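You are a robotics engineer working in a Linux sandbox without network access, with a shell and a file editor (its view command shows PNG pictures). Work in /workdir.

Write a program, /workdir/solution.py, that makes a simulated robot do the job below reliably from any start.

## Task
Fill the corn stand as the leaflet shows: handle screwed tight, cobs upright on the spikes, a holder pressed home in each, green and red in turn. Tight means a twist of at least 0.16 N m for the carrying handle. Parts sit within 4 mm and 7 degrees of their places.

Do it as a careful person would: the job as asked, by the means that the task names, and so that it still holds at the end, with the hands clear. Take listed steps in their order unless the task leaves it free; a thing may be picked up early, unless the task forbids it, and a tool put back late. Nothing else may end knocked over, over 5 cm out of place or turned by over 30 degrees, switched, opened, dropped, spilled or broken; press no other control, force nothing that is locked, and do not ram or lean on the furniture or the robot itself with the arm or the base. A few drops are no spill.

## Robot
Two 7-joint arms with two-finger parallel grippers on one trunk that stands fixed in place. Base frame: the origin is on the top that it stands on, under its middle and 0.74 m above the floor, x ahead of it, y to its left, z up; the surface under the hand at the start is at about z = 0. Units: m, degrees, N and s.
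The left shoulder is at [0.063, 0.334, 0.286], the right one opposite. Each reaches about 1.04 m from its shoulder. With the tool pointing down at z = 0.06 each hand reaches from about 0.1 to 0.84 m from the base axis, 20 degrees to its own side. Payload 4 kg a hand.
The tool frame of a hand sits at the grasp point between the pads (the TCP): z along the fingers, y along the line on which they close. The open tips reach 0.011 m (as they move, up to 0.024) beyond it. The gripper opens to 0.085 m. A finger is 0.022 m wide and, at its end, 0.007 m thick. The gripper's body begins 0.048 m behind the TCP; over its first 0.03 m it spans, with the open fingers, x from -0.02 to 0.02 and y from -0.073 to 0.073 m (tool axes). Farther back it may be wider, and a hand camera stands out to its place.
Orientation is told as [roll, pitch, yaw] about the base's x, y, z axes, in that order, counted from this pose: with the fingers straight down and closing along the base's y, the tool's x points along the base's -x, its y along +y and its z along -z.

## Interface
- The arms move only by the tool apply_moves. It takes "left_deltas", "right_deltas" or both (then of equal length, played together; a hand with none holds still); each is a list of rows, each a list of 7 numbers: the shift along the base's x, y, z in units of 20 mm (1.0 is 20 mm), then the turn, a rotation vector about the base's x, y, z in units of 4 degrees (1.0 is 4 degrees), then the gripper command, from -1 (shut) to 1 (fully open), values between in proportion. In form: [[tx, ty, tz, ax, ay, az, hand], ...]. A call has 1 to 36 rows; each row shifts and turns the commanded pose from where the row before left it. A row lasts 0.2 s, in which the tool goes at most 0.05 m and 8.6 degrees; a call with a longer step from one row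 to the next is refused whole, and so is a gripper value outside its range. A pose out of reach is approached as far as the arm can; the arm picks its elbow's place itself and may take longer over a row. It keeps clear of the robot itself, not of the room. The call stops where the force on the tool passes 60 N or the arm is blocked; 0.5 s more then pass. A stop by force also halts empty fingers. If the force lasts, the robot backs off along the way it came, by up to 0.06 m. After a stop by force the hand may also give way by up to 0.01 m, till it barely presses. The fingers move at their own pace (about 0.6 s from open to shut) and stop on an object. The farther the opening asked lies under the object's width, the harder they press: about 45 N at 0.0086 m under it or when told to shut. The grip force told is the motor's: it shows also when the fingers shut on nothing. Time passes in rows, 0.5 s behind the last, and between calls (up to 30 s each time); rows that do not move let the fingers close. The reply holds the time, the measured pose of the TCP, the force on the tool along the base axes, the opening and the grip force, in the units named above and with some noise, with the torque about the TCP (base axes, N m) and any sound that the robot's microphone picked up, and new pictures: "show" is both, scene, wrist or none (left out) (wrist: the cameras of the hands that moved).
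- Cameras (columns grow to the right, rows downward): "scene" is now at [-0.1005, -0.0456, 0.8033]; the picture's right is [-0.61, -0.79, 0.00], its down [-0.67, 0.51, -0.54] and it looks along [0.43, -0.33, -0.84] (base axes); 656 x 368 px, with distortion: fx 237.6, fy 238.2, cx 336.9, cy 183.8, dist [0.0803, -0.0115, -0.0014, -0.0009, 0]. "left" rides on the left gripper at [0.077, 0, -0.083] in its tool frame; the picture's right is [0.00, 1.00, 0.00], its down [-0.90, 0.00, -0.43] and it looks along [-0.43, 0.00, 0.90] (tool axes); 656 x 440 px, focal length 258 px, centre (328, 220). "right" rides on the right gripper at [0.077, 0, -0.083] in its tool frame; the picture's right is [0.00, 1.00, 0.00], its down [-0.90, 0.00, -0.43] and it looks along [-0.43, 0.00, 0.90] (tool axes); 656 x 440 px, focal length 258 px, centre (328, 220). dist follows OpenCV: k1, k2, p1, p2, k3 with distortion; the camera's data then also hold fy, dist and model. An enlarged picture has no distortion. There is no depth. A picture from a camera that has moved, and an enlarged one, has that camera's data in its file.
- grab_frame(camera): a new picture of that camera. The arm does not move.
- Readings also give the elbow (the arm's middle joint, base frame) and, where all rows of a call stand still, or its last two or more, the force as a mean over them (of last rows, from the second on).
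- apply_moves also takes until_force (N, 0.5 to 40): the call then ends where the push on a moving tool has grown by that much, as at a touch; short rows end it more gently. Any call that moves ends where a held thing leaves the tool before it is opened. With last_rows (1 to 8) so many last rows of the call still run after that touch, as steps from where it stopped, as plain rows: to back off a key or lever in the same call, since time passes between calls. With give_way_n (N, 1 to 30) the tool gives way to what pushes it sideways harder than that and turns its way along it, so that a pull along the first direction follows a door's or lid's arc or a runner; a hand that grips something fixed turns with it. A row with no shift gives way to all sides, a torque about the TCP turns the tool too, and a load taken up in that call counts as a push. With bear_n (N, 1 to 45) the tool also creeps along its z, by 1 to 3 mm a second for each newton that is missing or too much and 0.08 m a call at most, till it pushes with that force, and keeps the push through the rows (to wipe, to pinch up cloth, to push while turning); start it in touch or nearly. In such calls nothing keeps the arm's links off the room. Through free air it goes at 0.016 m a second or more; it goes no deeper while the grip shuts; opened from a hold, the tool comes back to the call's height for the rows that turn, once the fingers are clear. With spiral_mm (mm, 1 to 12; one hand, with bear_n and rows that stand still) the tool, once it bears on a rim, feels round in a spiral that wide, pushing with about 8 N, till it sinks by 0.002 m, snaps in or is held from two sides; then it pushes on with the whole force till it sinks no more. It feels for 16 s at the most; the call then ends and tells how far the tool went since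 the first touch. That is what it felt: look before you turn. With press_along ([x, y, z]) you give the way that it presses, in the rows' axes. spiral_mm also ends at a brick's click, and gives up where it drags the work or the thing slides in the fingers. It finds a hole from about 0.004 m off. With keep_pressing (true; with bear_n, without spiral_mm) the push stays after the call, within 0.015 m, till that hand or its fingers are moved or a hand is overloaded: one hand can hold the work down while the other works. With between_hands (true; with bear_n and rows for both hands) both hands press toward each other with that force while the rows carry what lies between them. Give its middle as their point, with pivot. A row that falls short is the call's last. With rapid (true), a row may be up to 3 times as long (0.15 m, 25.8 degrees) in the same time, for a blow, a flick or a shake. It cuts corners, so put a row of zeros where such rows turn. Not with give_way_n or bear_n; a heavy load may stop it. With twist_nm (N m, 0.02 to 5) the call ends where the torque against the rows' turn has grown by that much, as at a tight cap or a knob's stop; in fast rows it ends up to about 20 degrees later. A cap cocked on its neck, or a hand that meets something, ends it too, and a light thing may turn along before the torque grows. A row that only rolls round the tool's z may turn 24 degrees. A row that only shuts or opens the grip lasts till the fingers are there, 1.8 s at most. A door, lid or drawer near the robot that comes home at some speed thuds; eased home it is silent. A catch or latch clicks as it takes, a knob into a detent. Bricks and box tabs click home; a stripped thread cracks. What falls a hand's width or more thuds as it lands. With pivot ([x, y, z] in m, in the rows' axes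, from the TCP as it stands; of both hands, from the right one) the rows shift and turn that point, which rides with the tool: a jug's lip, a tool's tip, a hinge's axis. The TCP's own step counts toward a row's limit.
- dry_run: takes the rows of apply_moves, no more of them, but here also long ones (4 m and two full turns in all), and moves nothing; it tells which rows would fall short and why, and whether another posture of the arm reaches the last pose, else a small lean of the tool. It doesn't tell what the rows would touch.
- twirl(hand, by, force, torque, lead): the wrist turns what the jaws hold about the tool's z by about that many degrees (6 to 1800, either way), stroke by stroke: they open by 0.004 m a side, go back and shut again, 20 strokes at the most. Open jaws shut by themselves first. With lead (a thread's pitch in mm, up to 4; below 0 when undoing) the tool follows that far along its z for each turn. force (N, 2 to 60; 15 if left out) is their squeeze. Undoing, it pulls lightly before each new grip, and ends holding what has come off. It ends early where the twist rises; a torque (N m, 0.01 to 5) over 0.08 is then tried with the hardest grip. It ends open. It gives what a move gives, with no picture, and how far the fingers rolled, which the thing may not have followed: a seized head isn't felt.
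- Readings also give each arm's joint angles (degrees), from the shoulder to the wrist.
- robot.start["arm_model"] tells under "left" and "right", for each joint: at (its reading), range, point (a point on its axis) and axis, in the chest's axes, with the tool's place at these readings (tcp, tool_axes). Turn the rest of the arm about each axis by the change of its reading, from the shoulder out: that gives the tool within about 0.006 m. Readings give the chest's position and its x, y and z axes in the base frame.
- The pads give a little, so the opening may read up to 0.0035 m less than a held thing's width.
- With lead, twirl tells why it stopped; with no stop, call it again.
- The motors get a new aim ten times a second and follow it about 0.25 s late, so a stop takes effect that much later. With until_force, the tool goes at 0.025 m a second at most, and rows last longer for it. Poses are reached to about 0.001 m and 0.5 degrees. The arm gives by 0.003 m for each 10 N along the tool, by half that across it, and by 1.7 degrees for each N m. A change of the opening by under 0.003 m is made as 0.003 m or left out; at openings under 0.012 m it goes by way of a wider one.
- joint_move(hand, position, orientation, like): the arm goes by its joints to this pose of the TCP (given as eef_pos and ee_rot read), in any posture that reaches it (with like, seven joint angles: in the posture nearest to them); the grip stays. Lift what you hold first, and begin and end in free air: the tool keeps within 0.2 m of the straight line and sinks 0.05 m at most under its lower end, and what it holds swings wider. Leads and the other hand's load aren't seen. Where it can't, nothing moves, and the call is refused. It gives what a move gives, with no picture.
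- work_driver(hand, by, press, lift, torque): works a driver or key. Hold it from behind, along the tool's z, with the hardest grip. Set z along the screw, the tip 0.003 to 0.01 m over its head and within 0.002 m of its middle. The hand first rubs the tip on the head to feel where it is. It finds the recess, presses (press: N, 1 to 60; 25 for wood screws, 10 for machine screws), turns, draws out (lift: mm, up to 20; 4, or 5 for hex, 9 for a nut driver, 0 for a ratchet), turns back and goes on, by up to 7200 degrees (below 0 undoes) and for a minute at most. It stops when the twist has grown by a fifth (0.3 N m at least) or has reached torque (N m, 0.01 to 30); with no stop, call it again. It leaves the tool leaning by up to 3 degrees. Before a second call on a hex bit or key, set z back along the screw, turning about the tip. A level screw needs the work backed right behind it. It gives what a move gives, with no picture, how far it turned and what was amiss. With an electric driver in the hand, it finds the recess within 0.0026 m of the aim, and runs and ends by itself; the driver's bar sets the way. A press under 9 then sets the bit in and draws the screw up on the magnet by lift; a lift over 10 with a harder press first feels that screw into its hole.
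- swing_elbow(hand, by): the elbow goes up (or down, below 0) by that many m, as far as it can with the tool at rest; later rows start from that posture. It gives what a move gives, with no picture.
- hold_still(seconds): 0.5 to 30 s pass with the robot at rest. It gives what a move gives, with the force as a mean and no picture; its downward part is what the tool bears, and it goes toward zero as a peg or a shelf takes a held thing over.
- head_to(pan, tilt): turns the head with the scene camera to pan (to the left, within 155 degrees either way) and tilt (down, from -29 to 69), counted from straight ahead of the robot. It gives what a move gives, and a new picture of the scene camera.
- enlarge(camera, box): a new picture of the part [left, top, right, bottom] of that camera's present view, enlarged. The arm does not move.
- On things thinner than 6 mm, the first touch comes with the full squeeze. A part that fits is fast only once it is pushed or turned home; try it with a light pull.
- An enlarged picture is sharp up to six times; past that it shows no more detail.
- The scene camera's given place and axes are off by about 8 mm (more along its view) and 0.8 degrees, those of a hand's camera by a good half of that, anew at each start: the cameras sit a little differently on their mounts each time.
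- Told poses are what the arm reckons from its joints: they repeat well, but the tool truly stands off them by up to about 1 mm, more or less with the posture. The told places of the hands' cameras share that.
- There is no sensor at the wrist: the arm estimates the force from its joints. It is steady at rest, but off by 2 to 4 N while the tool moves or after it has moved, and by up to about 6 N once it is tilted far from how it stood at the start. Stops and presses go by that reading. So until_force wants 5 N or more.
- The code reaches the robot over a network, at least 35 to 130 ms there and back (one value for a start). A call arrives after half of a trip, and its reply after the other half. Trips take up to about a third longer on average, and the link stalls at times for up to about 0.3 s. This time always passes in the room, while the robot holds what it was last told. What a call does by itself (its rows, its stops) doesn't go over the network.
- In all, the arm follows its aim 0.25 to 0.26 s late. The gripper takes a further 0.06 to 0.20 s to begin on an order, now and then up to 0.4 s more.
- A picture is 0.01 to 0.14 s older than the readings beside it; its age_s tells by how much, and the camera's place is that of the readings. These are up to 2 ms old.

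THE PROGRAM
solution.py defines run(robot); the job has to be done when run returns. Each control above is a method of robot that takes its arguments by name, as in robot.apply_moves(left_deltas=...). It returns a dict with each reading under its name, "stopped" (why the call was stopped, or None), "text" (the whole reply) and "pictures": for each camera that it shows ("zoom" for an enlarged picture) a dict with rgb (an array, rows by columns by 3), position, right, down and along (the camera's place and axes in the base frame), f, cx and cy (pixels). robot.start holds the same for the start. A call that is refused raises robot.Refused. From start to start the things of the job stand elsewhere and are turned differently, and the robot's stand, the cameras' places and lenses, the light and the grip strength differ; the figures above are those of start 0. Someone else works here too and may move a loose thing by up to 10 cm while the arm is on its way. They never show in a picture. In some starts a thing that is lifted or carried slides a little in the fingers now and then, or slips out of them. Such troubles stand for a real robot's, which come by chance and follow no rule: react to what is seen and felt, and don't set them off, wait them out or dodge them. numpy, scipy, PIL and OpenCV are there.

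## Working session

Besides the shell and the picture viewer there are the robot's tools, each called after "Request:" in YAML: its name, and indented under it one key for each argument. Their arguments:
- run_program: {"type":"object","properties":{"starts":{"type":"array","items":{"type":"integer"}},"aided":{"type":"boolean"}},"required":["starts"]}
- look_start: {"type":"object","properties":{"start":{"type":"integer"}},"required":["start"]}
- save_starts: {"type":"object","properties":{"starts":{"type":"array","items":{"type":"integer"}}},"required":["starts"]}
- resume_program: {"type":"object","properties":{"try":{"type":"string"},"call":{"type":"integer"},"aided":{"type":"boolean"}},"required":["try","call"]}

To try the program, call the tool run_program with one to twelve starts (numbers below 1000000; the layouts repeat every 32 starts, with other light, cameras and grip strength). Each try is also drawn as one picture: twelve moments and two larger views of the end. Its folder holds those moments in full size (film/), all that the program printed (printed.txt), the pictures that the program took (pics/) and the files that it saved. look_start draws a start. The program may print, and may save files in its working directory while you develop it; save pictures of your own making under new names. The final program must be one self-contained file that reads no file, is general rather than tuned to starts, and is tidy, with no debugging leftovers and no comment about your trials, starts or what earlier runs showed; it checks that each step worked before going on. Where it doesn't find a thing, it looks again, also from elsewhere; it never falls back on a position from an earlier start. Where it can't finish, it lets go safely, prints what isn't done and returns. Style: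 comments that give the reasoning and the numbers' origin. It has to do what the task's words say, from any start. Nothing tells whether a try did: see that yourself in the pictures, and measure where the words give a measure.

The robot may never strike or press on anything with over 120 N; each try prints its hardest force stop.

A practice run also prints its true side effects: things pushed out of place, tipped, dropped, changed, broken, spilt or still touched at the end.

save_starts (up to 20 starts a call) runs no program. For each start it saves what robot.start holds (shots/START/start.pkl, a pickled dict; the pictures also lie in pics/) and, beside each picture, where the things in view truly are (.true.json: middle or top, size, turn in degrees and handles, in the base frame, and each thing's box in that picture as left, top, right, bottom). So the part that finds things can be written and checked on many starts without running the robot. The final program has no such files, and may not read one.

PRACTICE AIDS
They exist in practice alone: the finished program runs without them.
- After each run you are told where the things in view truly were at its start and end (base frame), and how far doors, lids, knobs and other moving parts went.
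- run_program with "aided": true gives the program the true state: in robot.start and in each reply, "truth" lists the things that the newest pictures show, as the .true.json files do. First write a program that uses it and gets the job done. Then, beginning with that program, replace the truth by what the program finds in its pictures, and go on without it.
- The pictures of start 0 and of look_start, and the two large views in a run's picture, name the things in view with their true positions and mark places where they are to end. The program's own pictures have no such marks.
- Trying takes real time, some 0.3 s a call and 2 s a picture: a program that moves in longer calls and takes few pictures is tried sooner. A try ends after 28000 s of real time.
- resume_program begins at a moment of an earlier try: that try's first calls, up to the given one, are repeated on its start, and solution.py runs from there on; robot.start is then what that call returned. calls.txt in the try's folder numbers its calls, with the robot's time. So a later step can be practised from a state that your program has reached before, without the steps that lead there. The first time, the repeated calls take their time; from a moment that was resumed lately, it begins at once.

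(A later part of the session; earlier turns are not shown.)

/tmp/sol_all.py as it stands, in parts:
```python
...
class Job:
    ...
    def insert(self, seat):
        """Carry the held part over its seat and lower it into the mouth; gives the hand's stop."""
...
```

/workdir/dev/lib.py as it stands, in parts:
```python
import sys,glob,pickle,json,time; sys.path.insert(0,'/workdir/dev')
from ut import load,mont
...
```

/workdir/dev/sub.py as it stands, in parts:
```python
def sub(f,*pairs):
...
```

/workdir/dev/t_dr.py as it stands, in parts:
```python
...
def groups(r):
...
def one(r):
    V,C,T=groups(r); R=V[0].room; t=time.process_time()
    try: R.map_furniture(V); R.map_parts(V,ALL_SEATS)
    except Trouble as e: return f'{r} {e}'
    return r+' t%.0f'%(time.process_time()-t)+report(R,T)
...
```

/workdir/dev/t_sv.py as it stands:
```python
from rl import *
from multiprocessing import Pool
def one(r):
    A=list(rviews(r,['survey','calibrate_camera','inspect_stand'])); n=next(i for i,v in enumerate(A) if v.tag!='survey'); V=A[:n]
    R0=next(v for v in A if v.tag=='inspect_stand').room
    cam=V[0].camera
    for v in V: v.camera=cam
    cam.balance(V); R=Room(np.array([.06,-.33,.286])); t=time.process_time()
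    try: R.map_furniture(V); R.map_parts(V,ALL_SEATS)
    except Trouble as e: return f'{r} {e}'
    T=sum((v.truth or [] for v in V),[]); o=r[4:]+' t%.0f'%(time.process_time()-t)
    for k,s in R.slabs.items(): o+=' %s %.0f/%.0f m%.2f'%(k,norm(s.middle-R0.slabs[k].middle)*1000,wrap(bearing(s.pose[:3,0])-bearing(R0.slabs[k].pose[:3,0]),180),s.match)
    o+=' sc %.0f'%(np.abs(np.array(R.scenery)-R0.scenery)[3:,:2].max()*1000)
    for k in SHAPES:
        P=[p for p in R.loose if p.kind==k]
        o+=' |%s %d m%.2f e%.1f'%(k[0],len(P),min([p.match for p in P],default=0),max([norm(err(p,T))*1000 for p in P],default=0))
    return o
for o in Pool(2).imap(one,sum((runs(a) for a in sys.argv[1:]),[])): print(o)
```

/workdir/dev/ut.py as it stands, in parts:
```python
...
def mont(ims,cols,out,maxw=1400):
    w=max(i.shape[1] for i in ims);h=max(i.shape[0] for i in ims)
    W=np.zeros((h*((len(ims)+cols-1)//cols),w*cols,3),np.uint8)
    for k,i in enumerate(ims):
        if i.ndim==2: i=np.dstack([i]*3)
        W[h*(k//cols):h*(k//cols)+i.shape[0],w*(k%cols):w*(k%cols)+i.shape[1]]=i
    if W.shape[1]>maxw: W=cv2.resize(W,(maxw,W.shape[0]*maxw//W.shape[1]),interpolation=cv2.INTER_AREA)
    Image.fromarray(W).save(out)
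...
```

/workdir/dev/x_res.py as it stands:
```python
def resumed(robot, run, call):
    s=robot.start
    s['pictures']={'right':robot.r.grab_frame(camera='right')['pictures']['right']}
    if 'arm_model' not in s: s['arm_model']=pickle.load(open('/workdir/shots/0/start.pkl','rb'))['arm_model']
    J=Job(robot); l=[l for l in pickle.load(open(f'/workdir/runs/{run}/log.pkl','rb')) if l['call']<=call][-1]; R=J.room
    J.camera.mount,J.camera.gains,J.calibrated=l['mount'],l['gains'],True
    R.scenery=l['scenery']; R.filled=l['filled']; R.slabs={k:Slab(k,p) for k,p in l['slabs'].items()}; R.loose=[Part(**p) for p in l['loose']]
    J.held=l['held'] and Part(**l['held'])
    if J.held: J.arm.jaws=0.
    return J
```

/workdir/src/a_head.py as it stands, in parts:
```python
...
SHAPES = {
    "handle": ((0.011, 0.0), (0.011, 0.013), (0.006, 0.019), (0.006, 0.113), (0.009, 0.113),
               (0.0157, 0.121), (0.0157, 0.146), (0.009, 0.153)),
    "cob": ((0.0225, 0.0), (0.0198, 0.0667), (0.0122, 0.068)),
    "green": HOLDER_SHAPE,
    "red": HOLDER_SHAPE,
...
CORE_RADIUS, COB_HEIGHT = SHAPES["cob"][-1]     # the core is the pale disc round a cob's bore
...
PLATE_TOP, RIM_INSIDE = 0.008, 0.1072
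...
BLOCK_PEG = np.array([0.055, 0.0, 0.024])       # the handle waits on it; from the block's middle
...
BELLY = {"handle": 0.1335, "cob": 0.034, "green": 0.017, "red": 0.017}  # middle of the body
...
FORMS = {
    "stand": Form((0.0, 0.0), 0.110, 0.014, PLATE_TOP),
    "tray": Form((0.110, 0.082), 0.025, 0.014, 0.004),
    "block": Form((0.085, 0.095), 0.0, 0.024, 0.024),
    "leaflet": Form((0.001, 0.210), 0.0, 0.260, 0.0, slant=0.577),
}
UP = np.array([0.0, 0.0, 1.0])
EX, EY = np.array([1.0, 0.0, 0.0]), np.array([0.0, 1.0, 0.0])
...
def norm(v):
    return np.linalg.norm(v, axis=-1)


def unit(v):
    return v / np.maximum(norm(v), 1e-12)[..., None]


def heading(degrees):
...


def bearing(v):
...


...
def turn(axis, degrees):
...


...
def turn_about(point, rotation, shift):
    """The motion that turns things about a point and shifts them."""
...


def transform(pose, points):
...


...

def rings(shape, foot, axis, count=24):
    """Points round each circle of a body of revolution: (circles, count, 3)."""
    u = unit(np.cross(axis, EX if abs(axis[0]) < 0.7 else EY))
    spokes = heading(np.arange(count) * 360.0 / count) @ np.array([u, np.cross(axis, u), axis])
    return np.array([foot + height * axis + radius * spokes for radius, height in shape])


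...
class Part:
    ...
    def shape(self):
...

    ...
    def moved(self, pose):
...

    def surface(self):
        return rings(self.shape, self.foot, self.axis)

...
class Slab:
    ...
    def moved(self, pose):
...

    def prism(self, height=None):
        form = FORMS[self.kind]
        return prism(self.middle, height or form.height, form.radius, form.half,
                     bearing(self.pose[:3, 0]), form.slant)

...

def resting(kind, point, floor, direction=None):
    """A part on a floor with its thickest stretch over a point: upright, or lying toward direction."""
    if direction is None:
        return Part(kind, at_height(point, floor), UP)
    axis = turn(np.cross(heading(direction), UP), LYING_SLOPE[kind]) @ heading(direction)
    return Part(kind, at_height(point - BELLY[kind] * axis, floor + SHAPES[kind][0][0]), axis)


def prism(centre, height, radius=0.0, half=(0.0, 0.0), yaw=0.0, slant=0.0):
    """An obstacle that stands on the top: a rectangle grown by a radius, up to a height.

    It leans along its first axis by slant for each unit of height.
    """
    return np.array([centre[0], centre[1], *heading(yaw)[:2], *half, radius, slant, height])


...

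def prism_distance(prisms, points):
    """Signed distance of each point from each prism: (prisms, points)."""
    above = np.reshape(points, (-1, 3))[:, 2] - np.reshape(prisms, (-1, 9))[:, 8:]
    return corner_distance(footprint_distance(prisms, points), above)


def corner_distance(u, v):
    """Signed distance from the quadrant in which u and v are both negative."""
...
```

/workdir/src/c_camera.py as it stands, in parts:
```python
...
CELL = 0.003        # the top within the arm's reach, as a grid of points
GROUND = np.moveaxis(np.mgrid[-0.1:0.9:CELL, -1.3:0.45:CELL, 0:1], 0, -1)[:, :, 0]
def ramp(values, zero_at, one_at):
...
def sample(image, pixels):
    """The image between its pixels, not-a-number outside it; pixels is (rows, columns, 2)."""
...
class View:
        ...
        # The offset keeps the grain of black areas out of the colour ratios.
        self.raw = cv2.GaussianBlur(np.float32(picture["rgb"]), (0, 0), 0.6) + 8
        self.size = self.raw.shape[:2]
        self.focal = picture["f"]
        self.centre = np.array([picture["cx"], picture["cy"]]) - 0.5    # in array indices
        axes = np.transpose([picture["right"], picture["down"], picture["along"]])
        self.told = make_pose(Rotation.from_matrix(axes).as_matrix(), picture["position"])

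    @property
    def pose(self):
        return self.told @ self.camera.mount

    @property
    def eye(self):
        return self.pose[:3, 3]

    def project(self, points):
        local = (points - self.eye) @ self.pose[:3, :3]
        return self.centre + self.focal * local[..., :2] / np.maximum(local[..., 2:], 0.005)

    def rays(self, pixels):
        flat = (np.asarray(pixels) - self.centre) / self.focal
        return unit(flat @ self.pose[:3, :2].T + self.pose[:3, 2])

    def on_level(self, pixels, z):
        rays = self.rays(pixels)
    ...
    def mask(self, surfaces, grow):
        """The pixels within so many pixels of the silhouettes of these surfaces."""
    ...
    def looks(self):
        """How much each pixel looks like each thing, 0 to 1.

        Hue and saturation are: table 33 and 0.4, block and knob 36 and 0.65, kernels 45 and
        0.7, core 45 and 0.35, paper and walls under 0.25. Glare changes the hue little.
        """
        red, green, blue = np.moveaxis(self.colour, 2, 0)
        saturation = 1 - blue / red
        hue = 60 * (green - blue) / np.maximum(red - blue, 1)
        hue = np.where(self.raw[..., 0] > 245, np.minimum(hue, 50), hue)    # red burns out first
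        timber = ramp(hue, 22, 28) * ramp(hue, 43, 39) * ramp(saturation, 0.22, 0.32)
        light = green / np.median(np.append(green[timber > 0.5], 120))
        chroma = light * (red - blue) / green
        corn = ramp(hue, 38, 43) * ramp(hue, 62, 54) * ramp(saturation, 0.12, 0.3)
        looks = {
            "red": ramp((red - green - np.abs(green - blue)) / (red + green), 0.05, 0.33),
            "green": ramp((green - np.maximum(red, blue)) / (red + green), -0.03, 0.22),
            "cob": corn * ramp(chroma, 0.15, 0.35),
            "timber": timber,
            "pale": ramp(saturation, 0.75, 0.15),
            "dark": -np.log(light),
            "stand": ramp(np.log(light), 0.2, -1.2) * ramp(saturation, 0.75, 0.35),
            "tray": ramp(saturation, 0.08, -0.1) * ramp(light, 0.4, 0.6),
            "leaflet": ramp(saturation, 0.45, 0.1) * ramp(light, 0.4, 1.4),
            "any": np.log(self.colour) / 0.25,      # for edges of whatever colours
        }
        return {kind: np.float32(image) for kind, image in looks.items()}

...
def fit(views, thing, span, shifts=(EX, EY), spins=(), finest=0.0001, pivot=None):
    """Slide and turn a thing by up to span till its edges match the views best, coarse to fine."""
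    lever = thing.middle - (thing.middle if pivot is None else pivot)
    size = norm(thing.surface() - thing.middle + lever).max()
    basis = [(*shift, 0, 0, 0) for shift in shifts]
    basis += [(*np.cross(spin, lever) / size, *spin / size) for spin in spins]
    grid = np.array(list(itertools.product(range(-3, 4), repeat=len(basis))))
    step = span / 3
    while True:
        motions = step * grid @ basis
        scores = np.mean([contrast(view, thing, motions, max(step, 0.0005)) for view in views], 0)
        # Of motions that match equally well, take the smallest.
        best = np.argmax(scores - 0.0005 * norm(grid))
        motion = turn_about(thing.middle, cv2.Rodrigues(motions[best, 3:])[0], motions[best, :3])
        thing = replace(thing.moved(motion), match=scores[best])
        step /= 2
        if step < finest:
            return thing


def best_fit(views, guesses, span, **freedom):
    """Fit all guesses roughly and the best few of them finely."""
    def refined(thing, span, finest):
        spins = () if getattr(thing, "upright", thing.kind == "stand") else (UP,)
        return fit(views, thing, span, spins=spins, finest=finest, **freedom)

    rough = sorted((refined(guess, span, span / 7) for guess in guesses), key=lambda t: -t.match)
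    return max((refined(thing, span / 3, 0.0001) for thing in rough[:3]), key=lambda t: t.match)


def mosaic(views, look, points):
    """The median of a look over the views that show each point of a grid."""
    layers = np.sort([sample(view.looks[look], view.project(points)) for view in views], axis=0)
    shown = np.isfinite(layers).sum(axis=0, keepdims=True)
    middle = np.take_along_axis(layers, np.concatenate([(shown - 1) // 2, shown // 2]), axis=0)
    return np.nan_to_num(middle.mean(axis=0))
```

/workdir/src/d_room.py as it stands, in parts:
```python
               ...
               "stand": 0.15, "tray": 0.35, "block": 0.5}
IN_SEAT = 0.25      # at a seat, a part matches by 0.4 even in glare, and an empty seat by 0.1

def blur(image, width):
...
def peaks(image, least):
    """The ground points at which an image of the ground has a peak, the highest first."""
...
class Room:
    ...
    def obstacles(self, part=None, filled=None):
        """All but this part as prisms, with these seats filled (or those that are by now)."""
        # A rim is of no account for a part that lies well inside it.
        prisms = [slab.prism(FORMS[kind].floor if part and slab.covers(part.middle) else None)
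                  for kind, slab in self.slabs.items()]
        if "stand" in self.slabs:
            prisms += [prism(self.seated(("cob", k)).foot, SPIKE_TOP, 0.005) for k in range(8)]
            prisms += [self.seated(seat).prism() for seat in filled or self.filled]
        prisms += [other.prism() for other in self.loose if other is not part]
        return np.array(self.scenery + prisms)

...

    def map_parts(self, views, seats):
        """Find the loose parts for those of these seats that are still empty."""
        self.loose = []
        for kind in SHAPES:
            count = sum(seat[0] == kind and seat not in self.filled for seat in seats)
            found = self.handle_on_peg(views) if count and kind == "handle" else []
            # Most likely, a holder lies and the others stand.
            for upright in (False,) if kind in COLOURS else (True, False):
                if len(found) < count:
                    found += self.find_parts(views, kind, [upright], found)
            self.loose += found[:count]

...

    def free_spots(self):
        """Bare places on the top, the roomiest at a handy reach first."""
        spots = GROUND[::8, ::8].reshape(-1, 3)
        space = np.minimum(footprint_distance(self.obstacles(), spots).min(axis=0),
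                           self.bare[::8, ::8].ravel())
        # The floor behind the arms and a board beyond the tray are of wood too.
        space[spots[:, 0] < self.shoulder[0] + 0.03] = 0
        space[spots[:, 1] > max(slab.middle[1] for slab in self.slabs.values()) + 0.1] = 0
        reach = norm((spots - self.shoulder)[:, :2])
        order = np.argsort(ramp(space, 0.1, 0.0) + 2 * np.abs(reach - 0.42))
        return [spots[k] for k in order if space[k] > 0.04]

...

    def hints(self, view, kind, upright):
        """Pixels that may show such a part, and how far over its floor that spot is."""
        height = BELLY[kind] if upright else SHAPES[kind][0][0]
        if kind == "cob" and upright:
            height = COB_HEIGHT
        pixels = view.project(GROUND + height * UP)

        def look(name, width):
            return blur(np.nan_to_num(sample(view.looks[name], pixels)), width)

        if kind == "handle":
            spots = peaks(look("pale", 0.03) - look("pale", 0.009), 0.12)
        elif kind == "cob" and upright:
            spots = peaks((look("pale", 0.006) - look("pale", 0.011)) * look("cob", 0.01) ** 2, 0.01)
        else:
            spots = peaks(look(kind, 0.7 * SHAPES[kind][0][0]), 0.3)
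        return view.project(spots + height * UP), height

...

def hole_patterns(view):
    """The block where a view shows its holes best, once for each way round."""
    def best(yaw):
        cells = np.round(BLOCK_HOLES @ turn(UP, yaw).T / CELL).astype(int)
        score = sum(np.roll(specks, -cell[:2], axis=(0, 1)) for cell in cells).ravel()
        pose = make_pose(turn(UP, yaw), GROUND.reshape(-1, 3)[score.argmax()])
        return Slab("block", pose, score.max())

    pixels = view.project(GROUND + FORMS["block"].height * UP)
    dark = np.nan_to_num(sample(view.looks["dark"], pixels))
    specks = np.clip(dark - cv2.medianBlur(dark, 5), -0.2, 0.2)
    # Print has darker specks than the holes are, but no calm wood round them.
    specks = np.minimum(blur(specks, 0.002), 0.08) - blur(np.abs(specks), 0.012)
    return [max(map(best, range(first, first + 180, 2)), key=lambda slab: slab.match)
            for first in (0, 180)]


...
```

View /tmp/a.png

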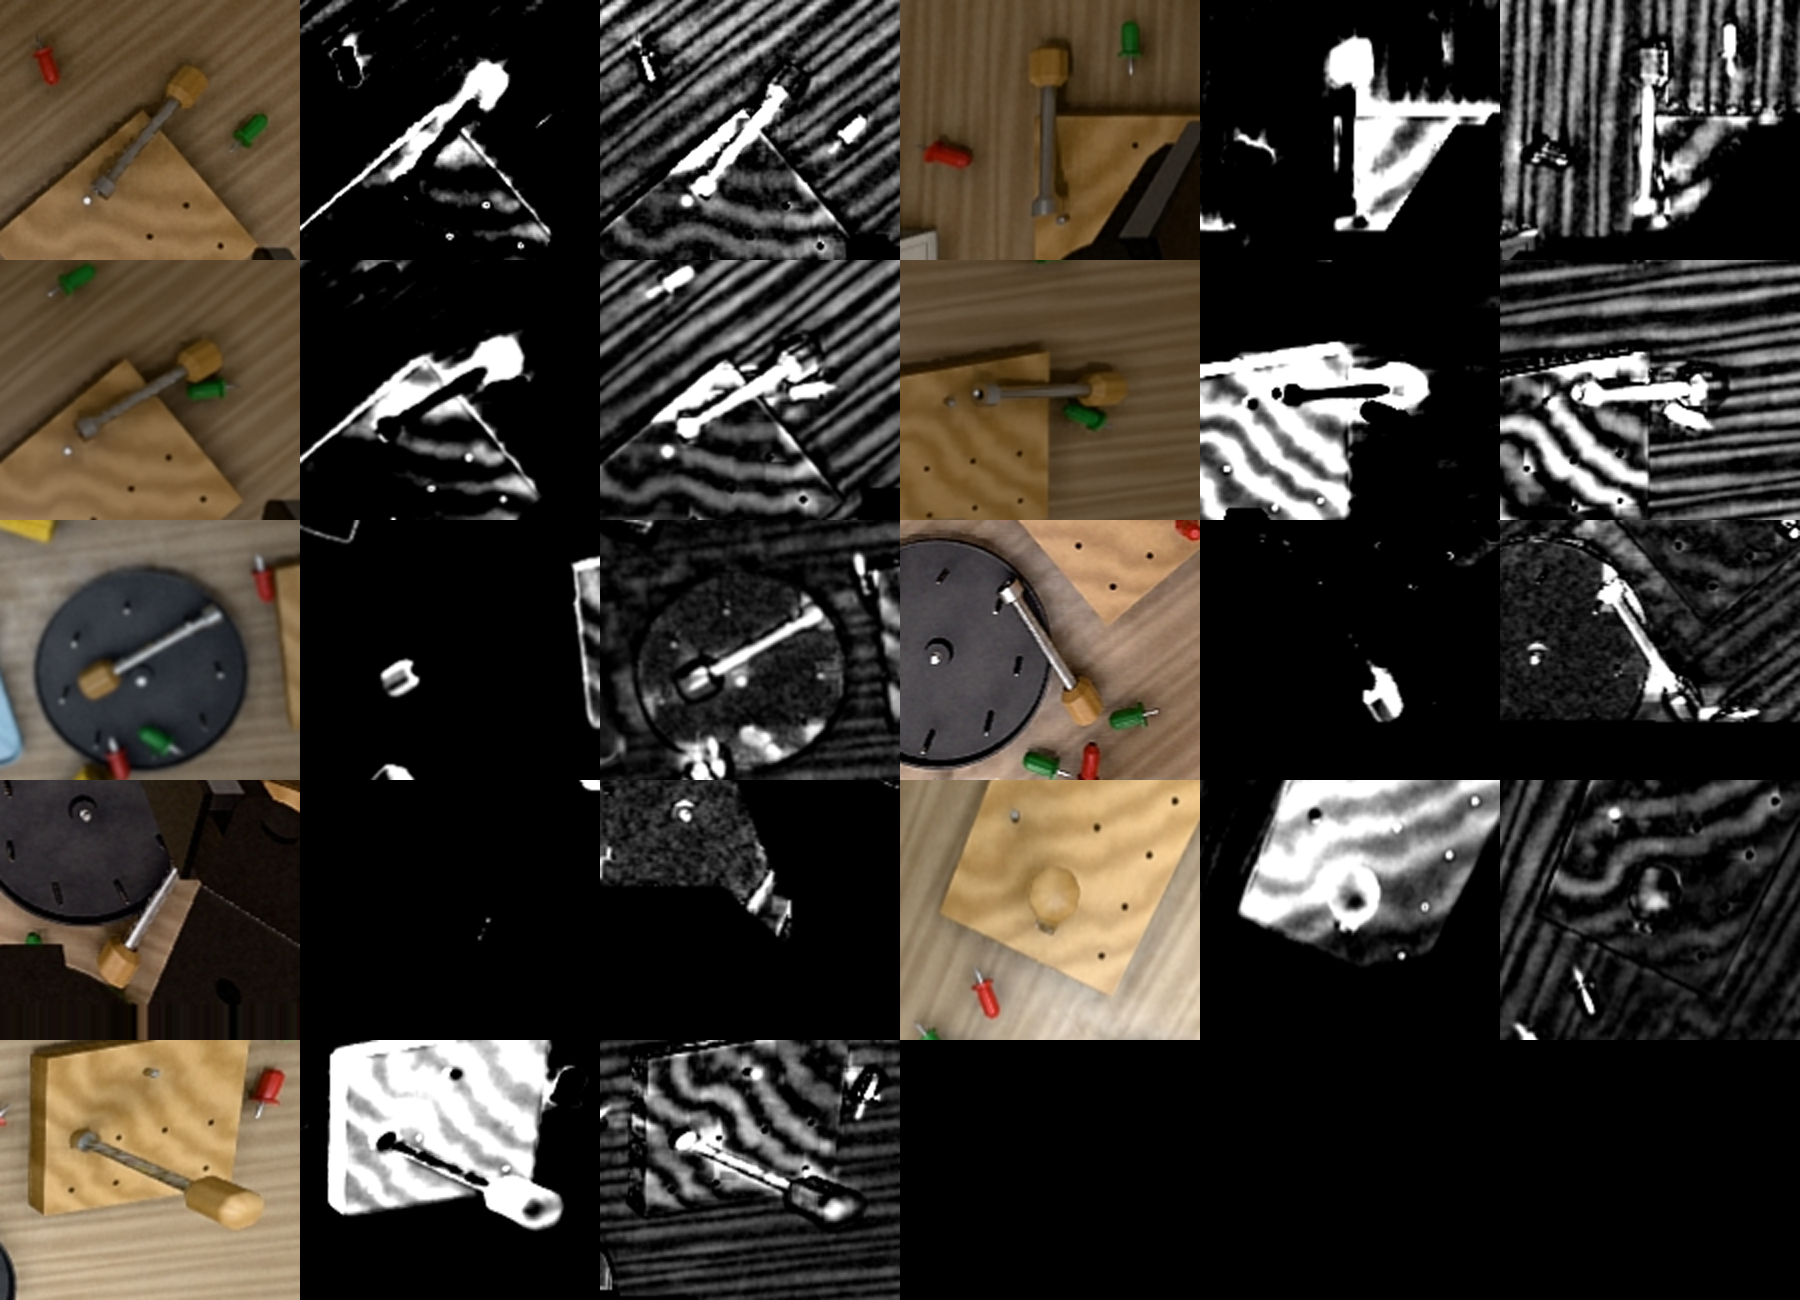

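```bash
cd /workdir/dev && cp -r ../src /workdir/dev/src_bak_a && cat > /tmp/e.py <<'E'
import sys; sys.path.insert(0,'/workdir/dev')
from sub import sub
sub('a_head.py',
('''    @property
    def nose(self):''','''    @property
    def belly(self):
        return self.foot + BELLY[self.kind] * self.axis

    @property
    def lowest(self):
        return self.surface()[..., 2].min()

    @property
    def nose(self):'''),
('''def rings(shape, foot, axis, count=24):
    """Points round each circle of a body of revolution: (circles, count, 3)."""
    u = unit(np.cross(axis, EX if abs(axis[0]) < 0.7 else EY))
    spokes = heading(np.arange(count) * 360.0 / count) @ np.array([u, np.cross(axis, u), axis])
''','''def square_to(axis):
    """Two directions that are square to an axis and to each other."""
    u = unit(np.cross(axis, EX if abs(axis[0]) < 0.7 else EY))
    return np.array([u, np.cross(axis, u)])


def rings(shape, foot, axis, count=24):
    """Points round each circle of a body of revolution: (circles, count, 3)."""
    spokes = heading(np.arange(count) * 360.0 / count)[:, :2] @ square_to(axis)
'''),
(('    def prism(self, height=None):','def resting('),'''    def prisms(self):
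        """Its floor, and its rim of 4 mm."""
        form, yaw = FORMS[self.kind], bearing(self.pose[:3, 0])
        return [prism(self.middle, form.floor, form.radius, form.half, yaw),
                prism(self.middle, form.height, form.radius, form.half, yaw, wall=0.004)]

    def covers(self, point):
        return footprint_distance(self.prisms()[0], point).item() < 0


'''),
(('def prism(centre','def prism_distance'),'''def prism(centre, height, radius=0.0, half=(0.0, 0.0), yaw=0.0, slant=0.0, wall=np.inf):
    """An obstacle that stands on the top: a rectangle grown by a radius, up to a height.

    It leans along its first axis by slant for each unit of height, and is hollow behind its wall.
    """
    return np.array([centre[0], centre[1], *heading(yaw)[:2], *half, radius, slant, wall, height])


def footprint_distance(prisms, points):
    """Signed level distance of each point from each prism's outline: (prisms, points)."""
    x, y, cos, sin, half_u, half_v, radius, slant, wall, _ = np.atleast_2d(prisms).T[:, :, None]
    px, py, pz = np.reshape(points, (-1, 3)).T
    u = np.abs((px - x) * cos + (py - y) * sin - slant * pz) - half_u
    v = np.abs((py - y) * cos - (px - x) * sin) - half_v
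    outside = corner_distance(u, v) - radius
    return np.maximum(outside, -outside - wall)


'''),
('np.reshape(prisms, (-1, 9))[:, 8:]','np.atleast_2d(prisms)[:, -1:]'),
)
sub('c_camera.py',
('''        looks = {
            "red"''','''        # Steel is paler than wood and lighter than the plate; from afar, the shaft is 6 pixels wide.
        thin = [cv2.morphologyEx(np.nan_to_num(np.log(image)), cv2.MORPH_TOPHAT, np.ones((11, 11)))
                for image in (blue / red, blue / 255)]
        looks = {
            "shaft": ramp(3 * thin[0] + thin[1], 0.2, 1.0) * ramp(saturation, 0.55, 0.35),
            "knob": timber * ramp(saturation, 0.4, 0.55),
            "red"'''),
('''    grid = np.array(list(itertools.product(range(-3, 4), repeat=len(basis))))
    step = span / 3
''','''    steps = 3 if len(basis) < 5 else 2
    grid = np.array(list(itertools.product(range(-steps, steps + 1), repeat=len(basis))))
    step = span / steps
'''),
(('def best_fit(','def mosaic('),'''def best_fit(views, guesses, span, propped=False):
    """Fit all guesses roughly and the best few of them finely.

    They keep their heights and slopes, unless they may be propped up and match clearly better so.
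    """
    def refined(thing, span, finest):
        spins = () if getattr(thing, "upright", thing.kind == "stand") else (UP,)
        return fit(views, thing, span, spins=spins, finest=finest)

    rough = ranked(refined(guess, span, span / 7) for guess in guesses)[:3]
    level = ranked(refined(thing, span / 3, 0.0001) for thing in rough)[0]
    if not propped:
        return level
    free = ranked(fit(views, part, span, (EX, EY, UP), square_to(part.axis), 0.0002)
                  for part in (*rough[1:], *level.either_way()))[0]
    return free if free.match > level.match + 0.05 else level


def ranked(things):
    return sorted(things, key=lambda thing: -thing.match)


'''))
sub('a_head.py',('''    def surface(self):
        return rings(self.shape''','''    def either_way(self):
        """The part and, if it lies, the one turned end for end that may be mistaken for it."""
        turned = self.moved(turn_about(self.belly, turn(UP, 180), np.zeros(3)))
        return [self] if self.upright else [self, turned]

    def surface(self):
        return rings(self.shape'''))
sub('d_room.py',
('''        # A rim is of no account for a part that lies well inside it.
        prisms = [slab.prism(FORMS[kind].floor if part and slab.covers(part.middle) else None)
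                  for kind, slab in self.slabs.items()]
''','''        prisms = [piece for slab in self.slabs.values() for piece in slab.prisms()]
'''),
(('    def map_parts(','    def free_spots'),'''    def map_parts(self, views, kinds):
        """Map all that may be loose parts of these kinds, the best match of each kind first."""
        self.loose = []
        for kind in kinds:
            self.loose += self.find_handle(views) if kind == "handle" else self.find(views, kind)

'''),
(('    def hints(','def hole_patterns'),'''    def admits(self, part, others):
        """Whether there is room for a part; a leaflet's print or another part's edge has none."""
        return (prism_distance(self.scenery, part.points()).min() > -0.015
                and all(norm(part.middle - other.middle) > 1.4 * part.radius for other in others))

    def find_handle(self, views):
        """The handle on its peg, or else the likeliest ways in which it may stand or lie."""
        waiting = Part("handle", transform(self.slabs["block"].pose, BLOCK_PEG), UP)
        handle = fit(self.showing(views, waiting.foot) or views, waiting, 0.004)
        if handle.match > 0.65:
            return [handle]
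        found = []
        for part in ranked(handle_patterns(views, self.scenery)):
            if len(found) < 3 and self.admits(part, found):
                found.append(part)
        return found

    def find(self, views, kind):
        """What may be cobs or holders of a kind that aren't on the map, the best match first."""
        known = [*map(self.seated, self.filled), *self.loose]
        found = []
        for by_core, view in itertools.product([True] * (kind == "cob") + [False], views):
            for pixel in hints(view, kind, by_core):
                taken = view.mask([part.surface() for part in (*known, *found)], 3)
                if sample(np.float32(taken), pixel[None, None]).item() != 0:
                    continue
                guesses = self.guesses(view, pixel, kind, by_core)
                showing = self.showing(views, guesses[0].belly)
                if view in showing:
                    part = best_fit(showing, guesses, 0.012)
                    found += [part] * int(part.match > FAINT and self.admits(part, known + found))
        return ranked(found)

    def guesses(self, view, pixel, kind, by_core=False):
        """The ways in which a cob or holder may rest where a pixel shows its belly, or its core."""
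        def place(height):
            floor = self.floor(view.on_level(pixel, height + 0.012))
            return view.on_level(pixel, height + floor), floor

        standing = resting(kind, *place(COB_HEIGHT if by_core else BELLY[kind]))
        if by_core:
            return [standing]
        lying = [resting(kind, *place(standing.radius), way) for way in range(0, 360, 30)]
        # A holder stands only on the block, with its pin in a hole.
        return lying + [standing] * (kind == "cob" or self.slabs["block"].covers(standing.foot))


def hints(view, kind, by_core):
    """The pixels that may show the belly of a cob or holder, or the core of a standing cob."""
    def look(name, width):
        return blur(np.nan_to_num(sample(view.looks[name], pixels)), width)

    radius = SHAPES[kind][0][0]
    rise = (COB_HEIGHT if by_core else radius) * UP
    pixels = view.project(GROUND + rise)
    if by_core:
        spots = peaks((look("pale", 0.006) - look("pale", 0.011)) * look("cob", 0.01) ** 2, 0.01)
    else:
        spots = peaks(look(kind, 0.7 * radius), 0.3)
    return view.project(spots + rise)


def handle_patterns(views, scenery):
    """For each attitude, the handle where the views best show a shaft that ends in a knob."""
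    @lru_cache(maxsize=None)
    def layer(look, level):
        points = GROUND + level * 2 * CELL * UP
        free = prism_distance(scenery, points).min(axis=0).reshape(GROUND.shape[:2]) > 0
        return blur(mosaic(views, look, points) * free, 0.006 if look == "knob" else 0.002)

    def shown(look, point):
        x, y, z = np.round(point / CELL).astype(int)
        return np.roll(layer(look, z // 2), (-x, -y), axis=(0, 1))

    floors = (0.0, PLATE_TOP, FORMS["block"].floor)
    attitudes = [resting("handle", np.zeros(3), floor) for floor in floors]
    for under_foot, under_knob, way in itertools.product(floors, floors, range(0, 360, 5)):
        part = resting("handle", np.zeros(3), under_foot, way)
        knob = part.belly + (under_knob - under_foot) * UP
        attitudes.append(replace(part, axis=unit(knob - part.foot)))
    for part in attitudes:
        shaft = [shown("shaft", part.foot + up * part.axis) for up in np.linspace(0.02, 0.1, 6)]
        score = (shown("knob", part.belly) * np.prod(shaft, axis=0) ** 0.5).ravel()
        yield replace(part, foot=part.foot + GROUND.reshape(-1, 3)[score.argmax()], match=score.max())


'''),
('''IN_SEAT =''','''FAINT, SURE = 0.3, 0.65     # from afar, a part that matches between these needs a closer look
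IN_SEAT ='''))
E
python /tmp/e.py
sed -i "s/R.scenery=l\['scenery'\]/R.scenery=[p if len(p)==10 else np.insert(p,8,np.inf) for p in l['scenery']]/" rl.py x_res.py
sed -i 's/R.map_parts(V,ALL_SEATS)/R.map_parts(V,SHAPES)/' t_dr.py t_sv.py; python t_dr.py | head -150
```

```text
031_start1008 t19 c0.72 c0.85 C0.74 c0.77 c0.76 C0.71 c0.81 c0.80
  handle [0.381, -0.696, 0.032] tilt 104: e [ 1. -2.  6.] tilt 88 m 0.53 G0.76
  green [0.092, -0.47, 0.01] tilt 97: e [-1.  4. -0.] tilt 97 m 0.72 G0.57 G0.69 R0.56 R0.68
  red [0.155, -0.449, 0.01] tilt 97: e [-3.  2. -0.] tilt 97 m 0.77 R0.75
  FALSE handle [ 0.3719 -0.6511  0.0377] up0 m0.36
  FALSE handle [ 0.508  -0.3645  0.024 ] up0 m0.31
  FALSE red [0.3922 0.0669 0.0087] up0 m0.46
  FALSE red [0.3222 0.0679 0.0087] up0 m0.43
031_start1011 t20 c0.79 c0.81 c0.64 c0.75 c0.75 C0.79 c0.79 c0.80
  MISS handle [0.317, -0.395, 0.085] 0 G0.79 G0.80 G0.78 G0.80 R0.80 R0.79 R0.77
  red [0.261, -0.441, 0.018] tilt 97: e [13. -4. -0.] tilt 97 m 0.64
  FALSE handle [0.2525 0.2047 0.0171] up0 m0.09
  FALSE handle [0.2285 0.2047 0.0137] up0 m0.05
  FALSE handle [ 0.494  -0.3339  0.0171] up0 m0.05
  FALSE red [0.3915 0.0629 0.0087] up0 m0.47
  FALSE red [0.3229 0.0649 0.0087] up0 m0.43
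031_start1017 t22 c0.79 c0.63 c0.65 c0.87 c0.85
  cob [0.418, -0.447, 0.032] tilt 96: e [ -0.   4. -11.] tilt 92 m 0.58
  cob [0.352, -0.429, 0.045] tilt 0: e [ -4.  -4. -11.] tilt 0 m 0.45
  cob [0.478, -0.386, 0.026] tilt 104: e [ 3.  1. -5.] tilt 92 m 0.61
  MISS handle [0.368, -0.757, 0.101] 0 G0.78 G0.76 G0.74
  green [0.33, -0.612, 0.018] tilt 97: e [14. -2. -0.] tilt 97 m 0.58 R0.60
  red [0.362, -0.984, 0.01] tilt 97: e [ 3.  0. -0.] tilt 97 m 0.81 R0.67 R0.80
  FALSE handle [0.521  0.011  0.0765] up1 m0.20
  FALSE handle [0.488  0.3156 0.0271] up0 m0.15
  FALSE handle [ 0.517  -0.5465  0.024 ] up0 m0.13
  FALSE red [ 0.3221 -0.134   0.0087] up0 m0.38
  FALSE red [ 0.3929 -0.1331  0.0087] up0 m0.37
031_start1022 t21 c0.67 c0.75 C0.72 c0.69 c0.72 C0.74 c0.76 c0.78
  handle [0.341, -0.384, 0.022] tilt 88: e [ 2. -4.  9.] tilt 81 m 0.70
  green [0.238, -0.379, 0.018] tilt 97: e [ 9. 10. -0.] tilt 97 m 0.60 G0.76 G0.78 G0.80 R0.78 r0.76
  MISS red [0.391, -0.505, 0.01] 97
  red [0.227, -0.33, 0.02] tilt 81: e [-15.  -1.  -2.] tilt 97 m 0.48
  FALSE handle [ 0.3347 -0.374   0.0137] up0 m0.37
  FALSE handle [ 0.364  -0.4602  0.024 ] up0 m0.16
  FALSE red [0.3761 0.0616 0.0087] up0 m0.46
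  FALSE red [0.3205 0.0673 0.0087] up0 m0.42
031_start1023 t20 c0.86 c0.84 c0.87 c0.87
  cob [0.18, -0.239, 0.026] tilt 81: e [-3.  4. -5.] tilt 92 m 0.63 C0.80 c0.87 C0.80
  MISS handle [0.267, -0.405, 0.085] 0 G0.78 G0.77 G0.73
  green [0.215, -0.56, 0.017] tilt 121: e [ 1.  3. -7.] tilt 97 m 0.46 R0.77 R0.77
  FALSE handle [ 0.1931 -0.1789  0.0171] up0 m0.39
  FALSE handle [0.2285 0.2077 0.0171] up0 m0.29
  FALSE handle [0.2152 0.1897 0.0182] up0 m0.25
  FALSE red [ 0.4536 -0.5486  0.0087] up0 m0.77
  FALSE red [0.3915 0.0648 0.0087] up0 m0.47
  FALSE red [0.3219 0.0654 0.0087] up0 m0.44
  FALSE red [ 0.1766 -0.4036  0.0167] up0 m0.43
031_start1029 t19 c0.57 c0.61 c0.54 c0.66 c0.76 c0.70 C0.67 C0.63
  MISS handle [0.261, -0.799, 0.101] 0 G0.78 G0.76 G0.75 G0.83 R0.80 R0.60 R0.81
  red [-0.033, -0.602, 0.014] tilt 62: e [-2.  2. -4.] tilt 97 m 0.76
  FALSE handle [ 0.1397 -0.369   0.0217] up0 m0.26
  FALSE handle [0.3782 0.3973 0.0307] up0 m0.23
  FALSE handle [ 0.1367 -0.393   0.0171] up0 m0.22
  FALSE red [ 0.246  -0.1761  0.0087] up0 m0.36
  FALSE red [ 0.3381 -0.1651  0.0087] up0 m0.31
031_start1054 t22 c0.71 c0.57 c0.58 c0.90 c0.85
  cob [0.317, -0.214, 0.043] tilt 17: e [-3.  9. -5.] tilt 0 m 0.53 c0.89
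  cob [0.401, -0.241, 0.028] tilt 80: e [-2. -1. -7.] tilt 92 m 0.64
  handle [0.246, -0.457, 0.021] tilt 95: e [2. 2. 3.] tilt 98 m 0.68
  MISS green [0.157, -0.38, 0.01] 97 G0.79 G0.80 G0.83 R0.81 r0.84 R0.68 R0.80
  FALSE handle [ 0.1661 -0.3781  0.0217] up0 m0.24
  FALSE handle [0.2285 0.2077 0.0171] up0 m0.23
  FALSE cob [ 0.3742 -0.2625  0.034 ] up1 m0.31
  FALSE red [0.3909 0.0657 0.0087] up0 m0.48
  FALSE red [0.321  0.0659 0.0087] up0 m0.42
031_start1068 t17 c0.76 c0.87 c0.58 c0.72 c0.82
  cob [0.328, -0.248, 0.028] tilt 79: e [-3. -1. -7.] tilt 92 m 0.50 c0.85 c0.87
  handle [0.364, -0.702, 0.031] tilt 103: e [-1. -2.  7.] tilt 88 m 0.91 G0.78 G0.75
  green [0.391, -0.343, 0.02] tilt 130: e [ -4.  -3. -10.] tilt 97 m 0.71 G0.78
  red [0.128, -0.518, 0.01] tilt 97: e [-2.  3. -0.] tilt 97 m 0.78 R0.79
  red [0.26, -0.441, 0.018] tilt 97: e [-2. -2. -0.] tilt 97 m 0.50 R0.80
  FALSE handle [ 0.3701 -0.6721  0.0377] up0 m0.75
  FALSE handle [ 0.3599 -0.7129  0.0171] up0 m0.26
  FALSE red [0.3919 0.0658 0.0087] up0 m0.46
  FALSE red [0.3221 0.066  0.0087] up0 m0.46
[{'name': 'corn cob', 'centre': [0.267, -0.041, 0.038], 'size': [0.045, 0.045, 0.068], 'yaw': -91.0, 'tilt': 0, 'foot_top_z': [0.004, 0.072]}, {'name': 'corn cob', 'centre': [0.297, -0.164, 0.038], 'size': [0.045, 0.045, 0.068], 'yaw': -51.0, 'tilt': 0, 'foot_top_z': [0.004, 0.072]}]
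```

```bash
cd /workdir/dev && cat > t_v.py <<'E'
from t_dr import *
np.set_printoptions(precision=2)
ims=[]
for r in ['031_start1011','031_start1017','031_start1023','031_start1029']:
    V,C,T=groups(r); c=np.array([t['centre'] for t in T if 'handle' in t['name']][0])
    h=Part('handle',c-.0765*UP,UP); P=np.array([h.foot+u*UP for u in np.linspace(.02,.1,6)])[None]
    print(r,mosaic(V,'shaft',P),mosaic(V,'knob',h.belly[None,None]))
    S=V[0].room.showing(V,c)
    for v in S[:3]:
        p=v.project(c); L=v.looks
        print('   ',sample(L['shaft'],v.project(P)),sample(L['knob'],v.project(h.belly[None,None])))
        for im in (v.rgb,np.dstack([L['knob'],L['shaft'],0*L['knob']])):
            if im.dtype!=np.uint8: im=np.uint8(np.clip(np.nan_to_num(im),0,1)*255)
            ims.append(cv2.resize(cv2.getRectSubPix(im,(130,110),tuple(map(float,p))),None,fx=2,fy=2,interpolation=cv2.INTER_CUBIC))
mont(ims,6,'/tmp/a.png',1600)
E
python t_v.py
```

```text
031_start1011 [[0.48 0.04 0.23 0.3  0.   0.  ]] [[0.48]]
    [[0.03 0.42 0.01 0.   0.   0.  ]] [[nan]]
    [[0.86 0.   0.23 0.5  0.   0.  ]] [[0.48]]
    [[0.48 0.04 0.52 0.3  0.05 0.34]] [[nan]]
031_start1017 [[0. 0. 0. 0. 0. 0.]] [[0.99]]
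    [[0. 0. 0. 0. 0. 0.]] [[1.]]
    [[0. 0. 0. 0. 0. 0.]] [[1.]]
    [[0. 0. 0. 0. 0. 0.]] [[0.37]]
031_start1023 [[0.17 0.   0.   0.01 0.   0.  ]] [[1.]]
    [[0.01 0.   0.   0.   0.   0.  ]] [[1.]]
    [[0.17 0.   0.   0.03 0.   0.  ]] [[nan]]
    [[0.14 0.35 0.   0.   0.   0.  ]] [[0.75]]
031_start1029 [[0.   0.   0.   0.   0.05 0.13]] [[0.7]]
    [[0. 0. 0. 0. 0. 0.]] [[0.75]]
    [[0.   0.   0.   0.01 0.09 0.25]] [[0.51]]
    [[0. 0. 0. 0. 0. 0.]] [[0.65]]
```

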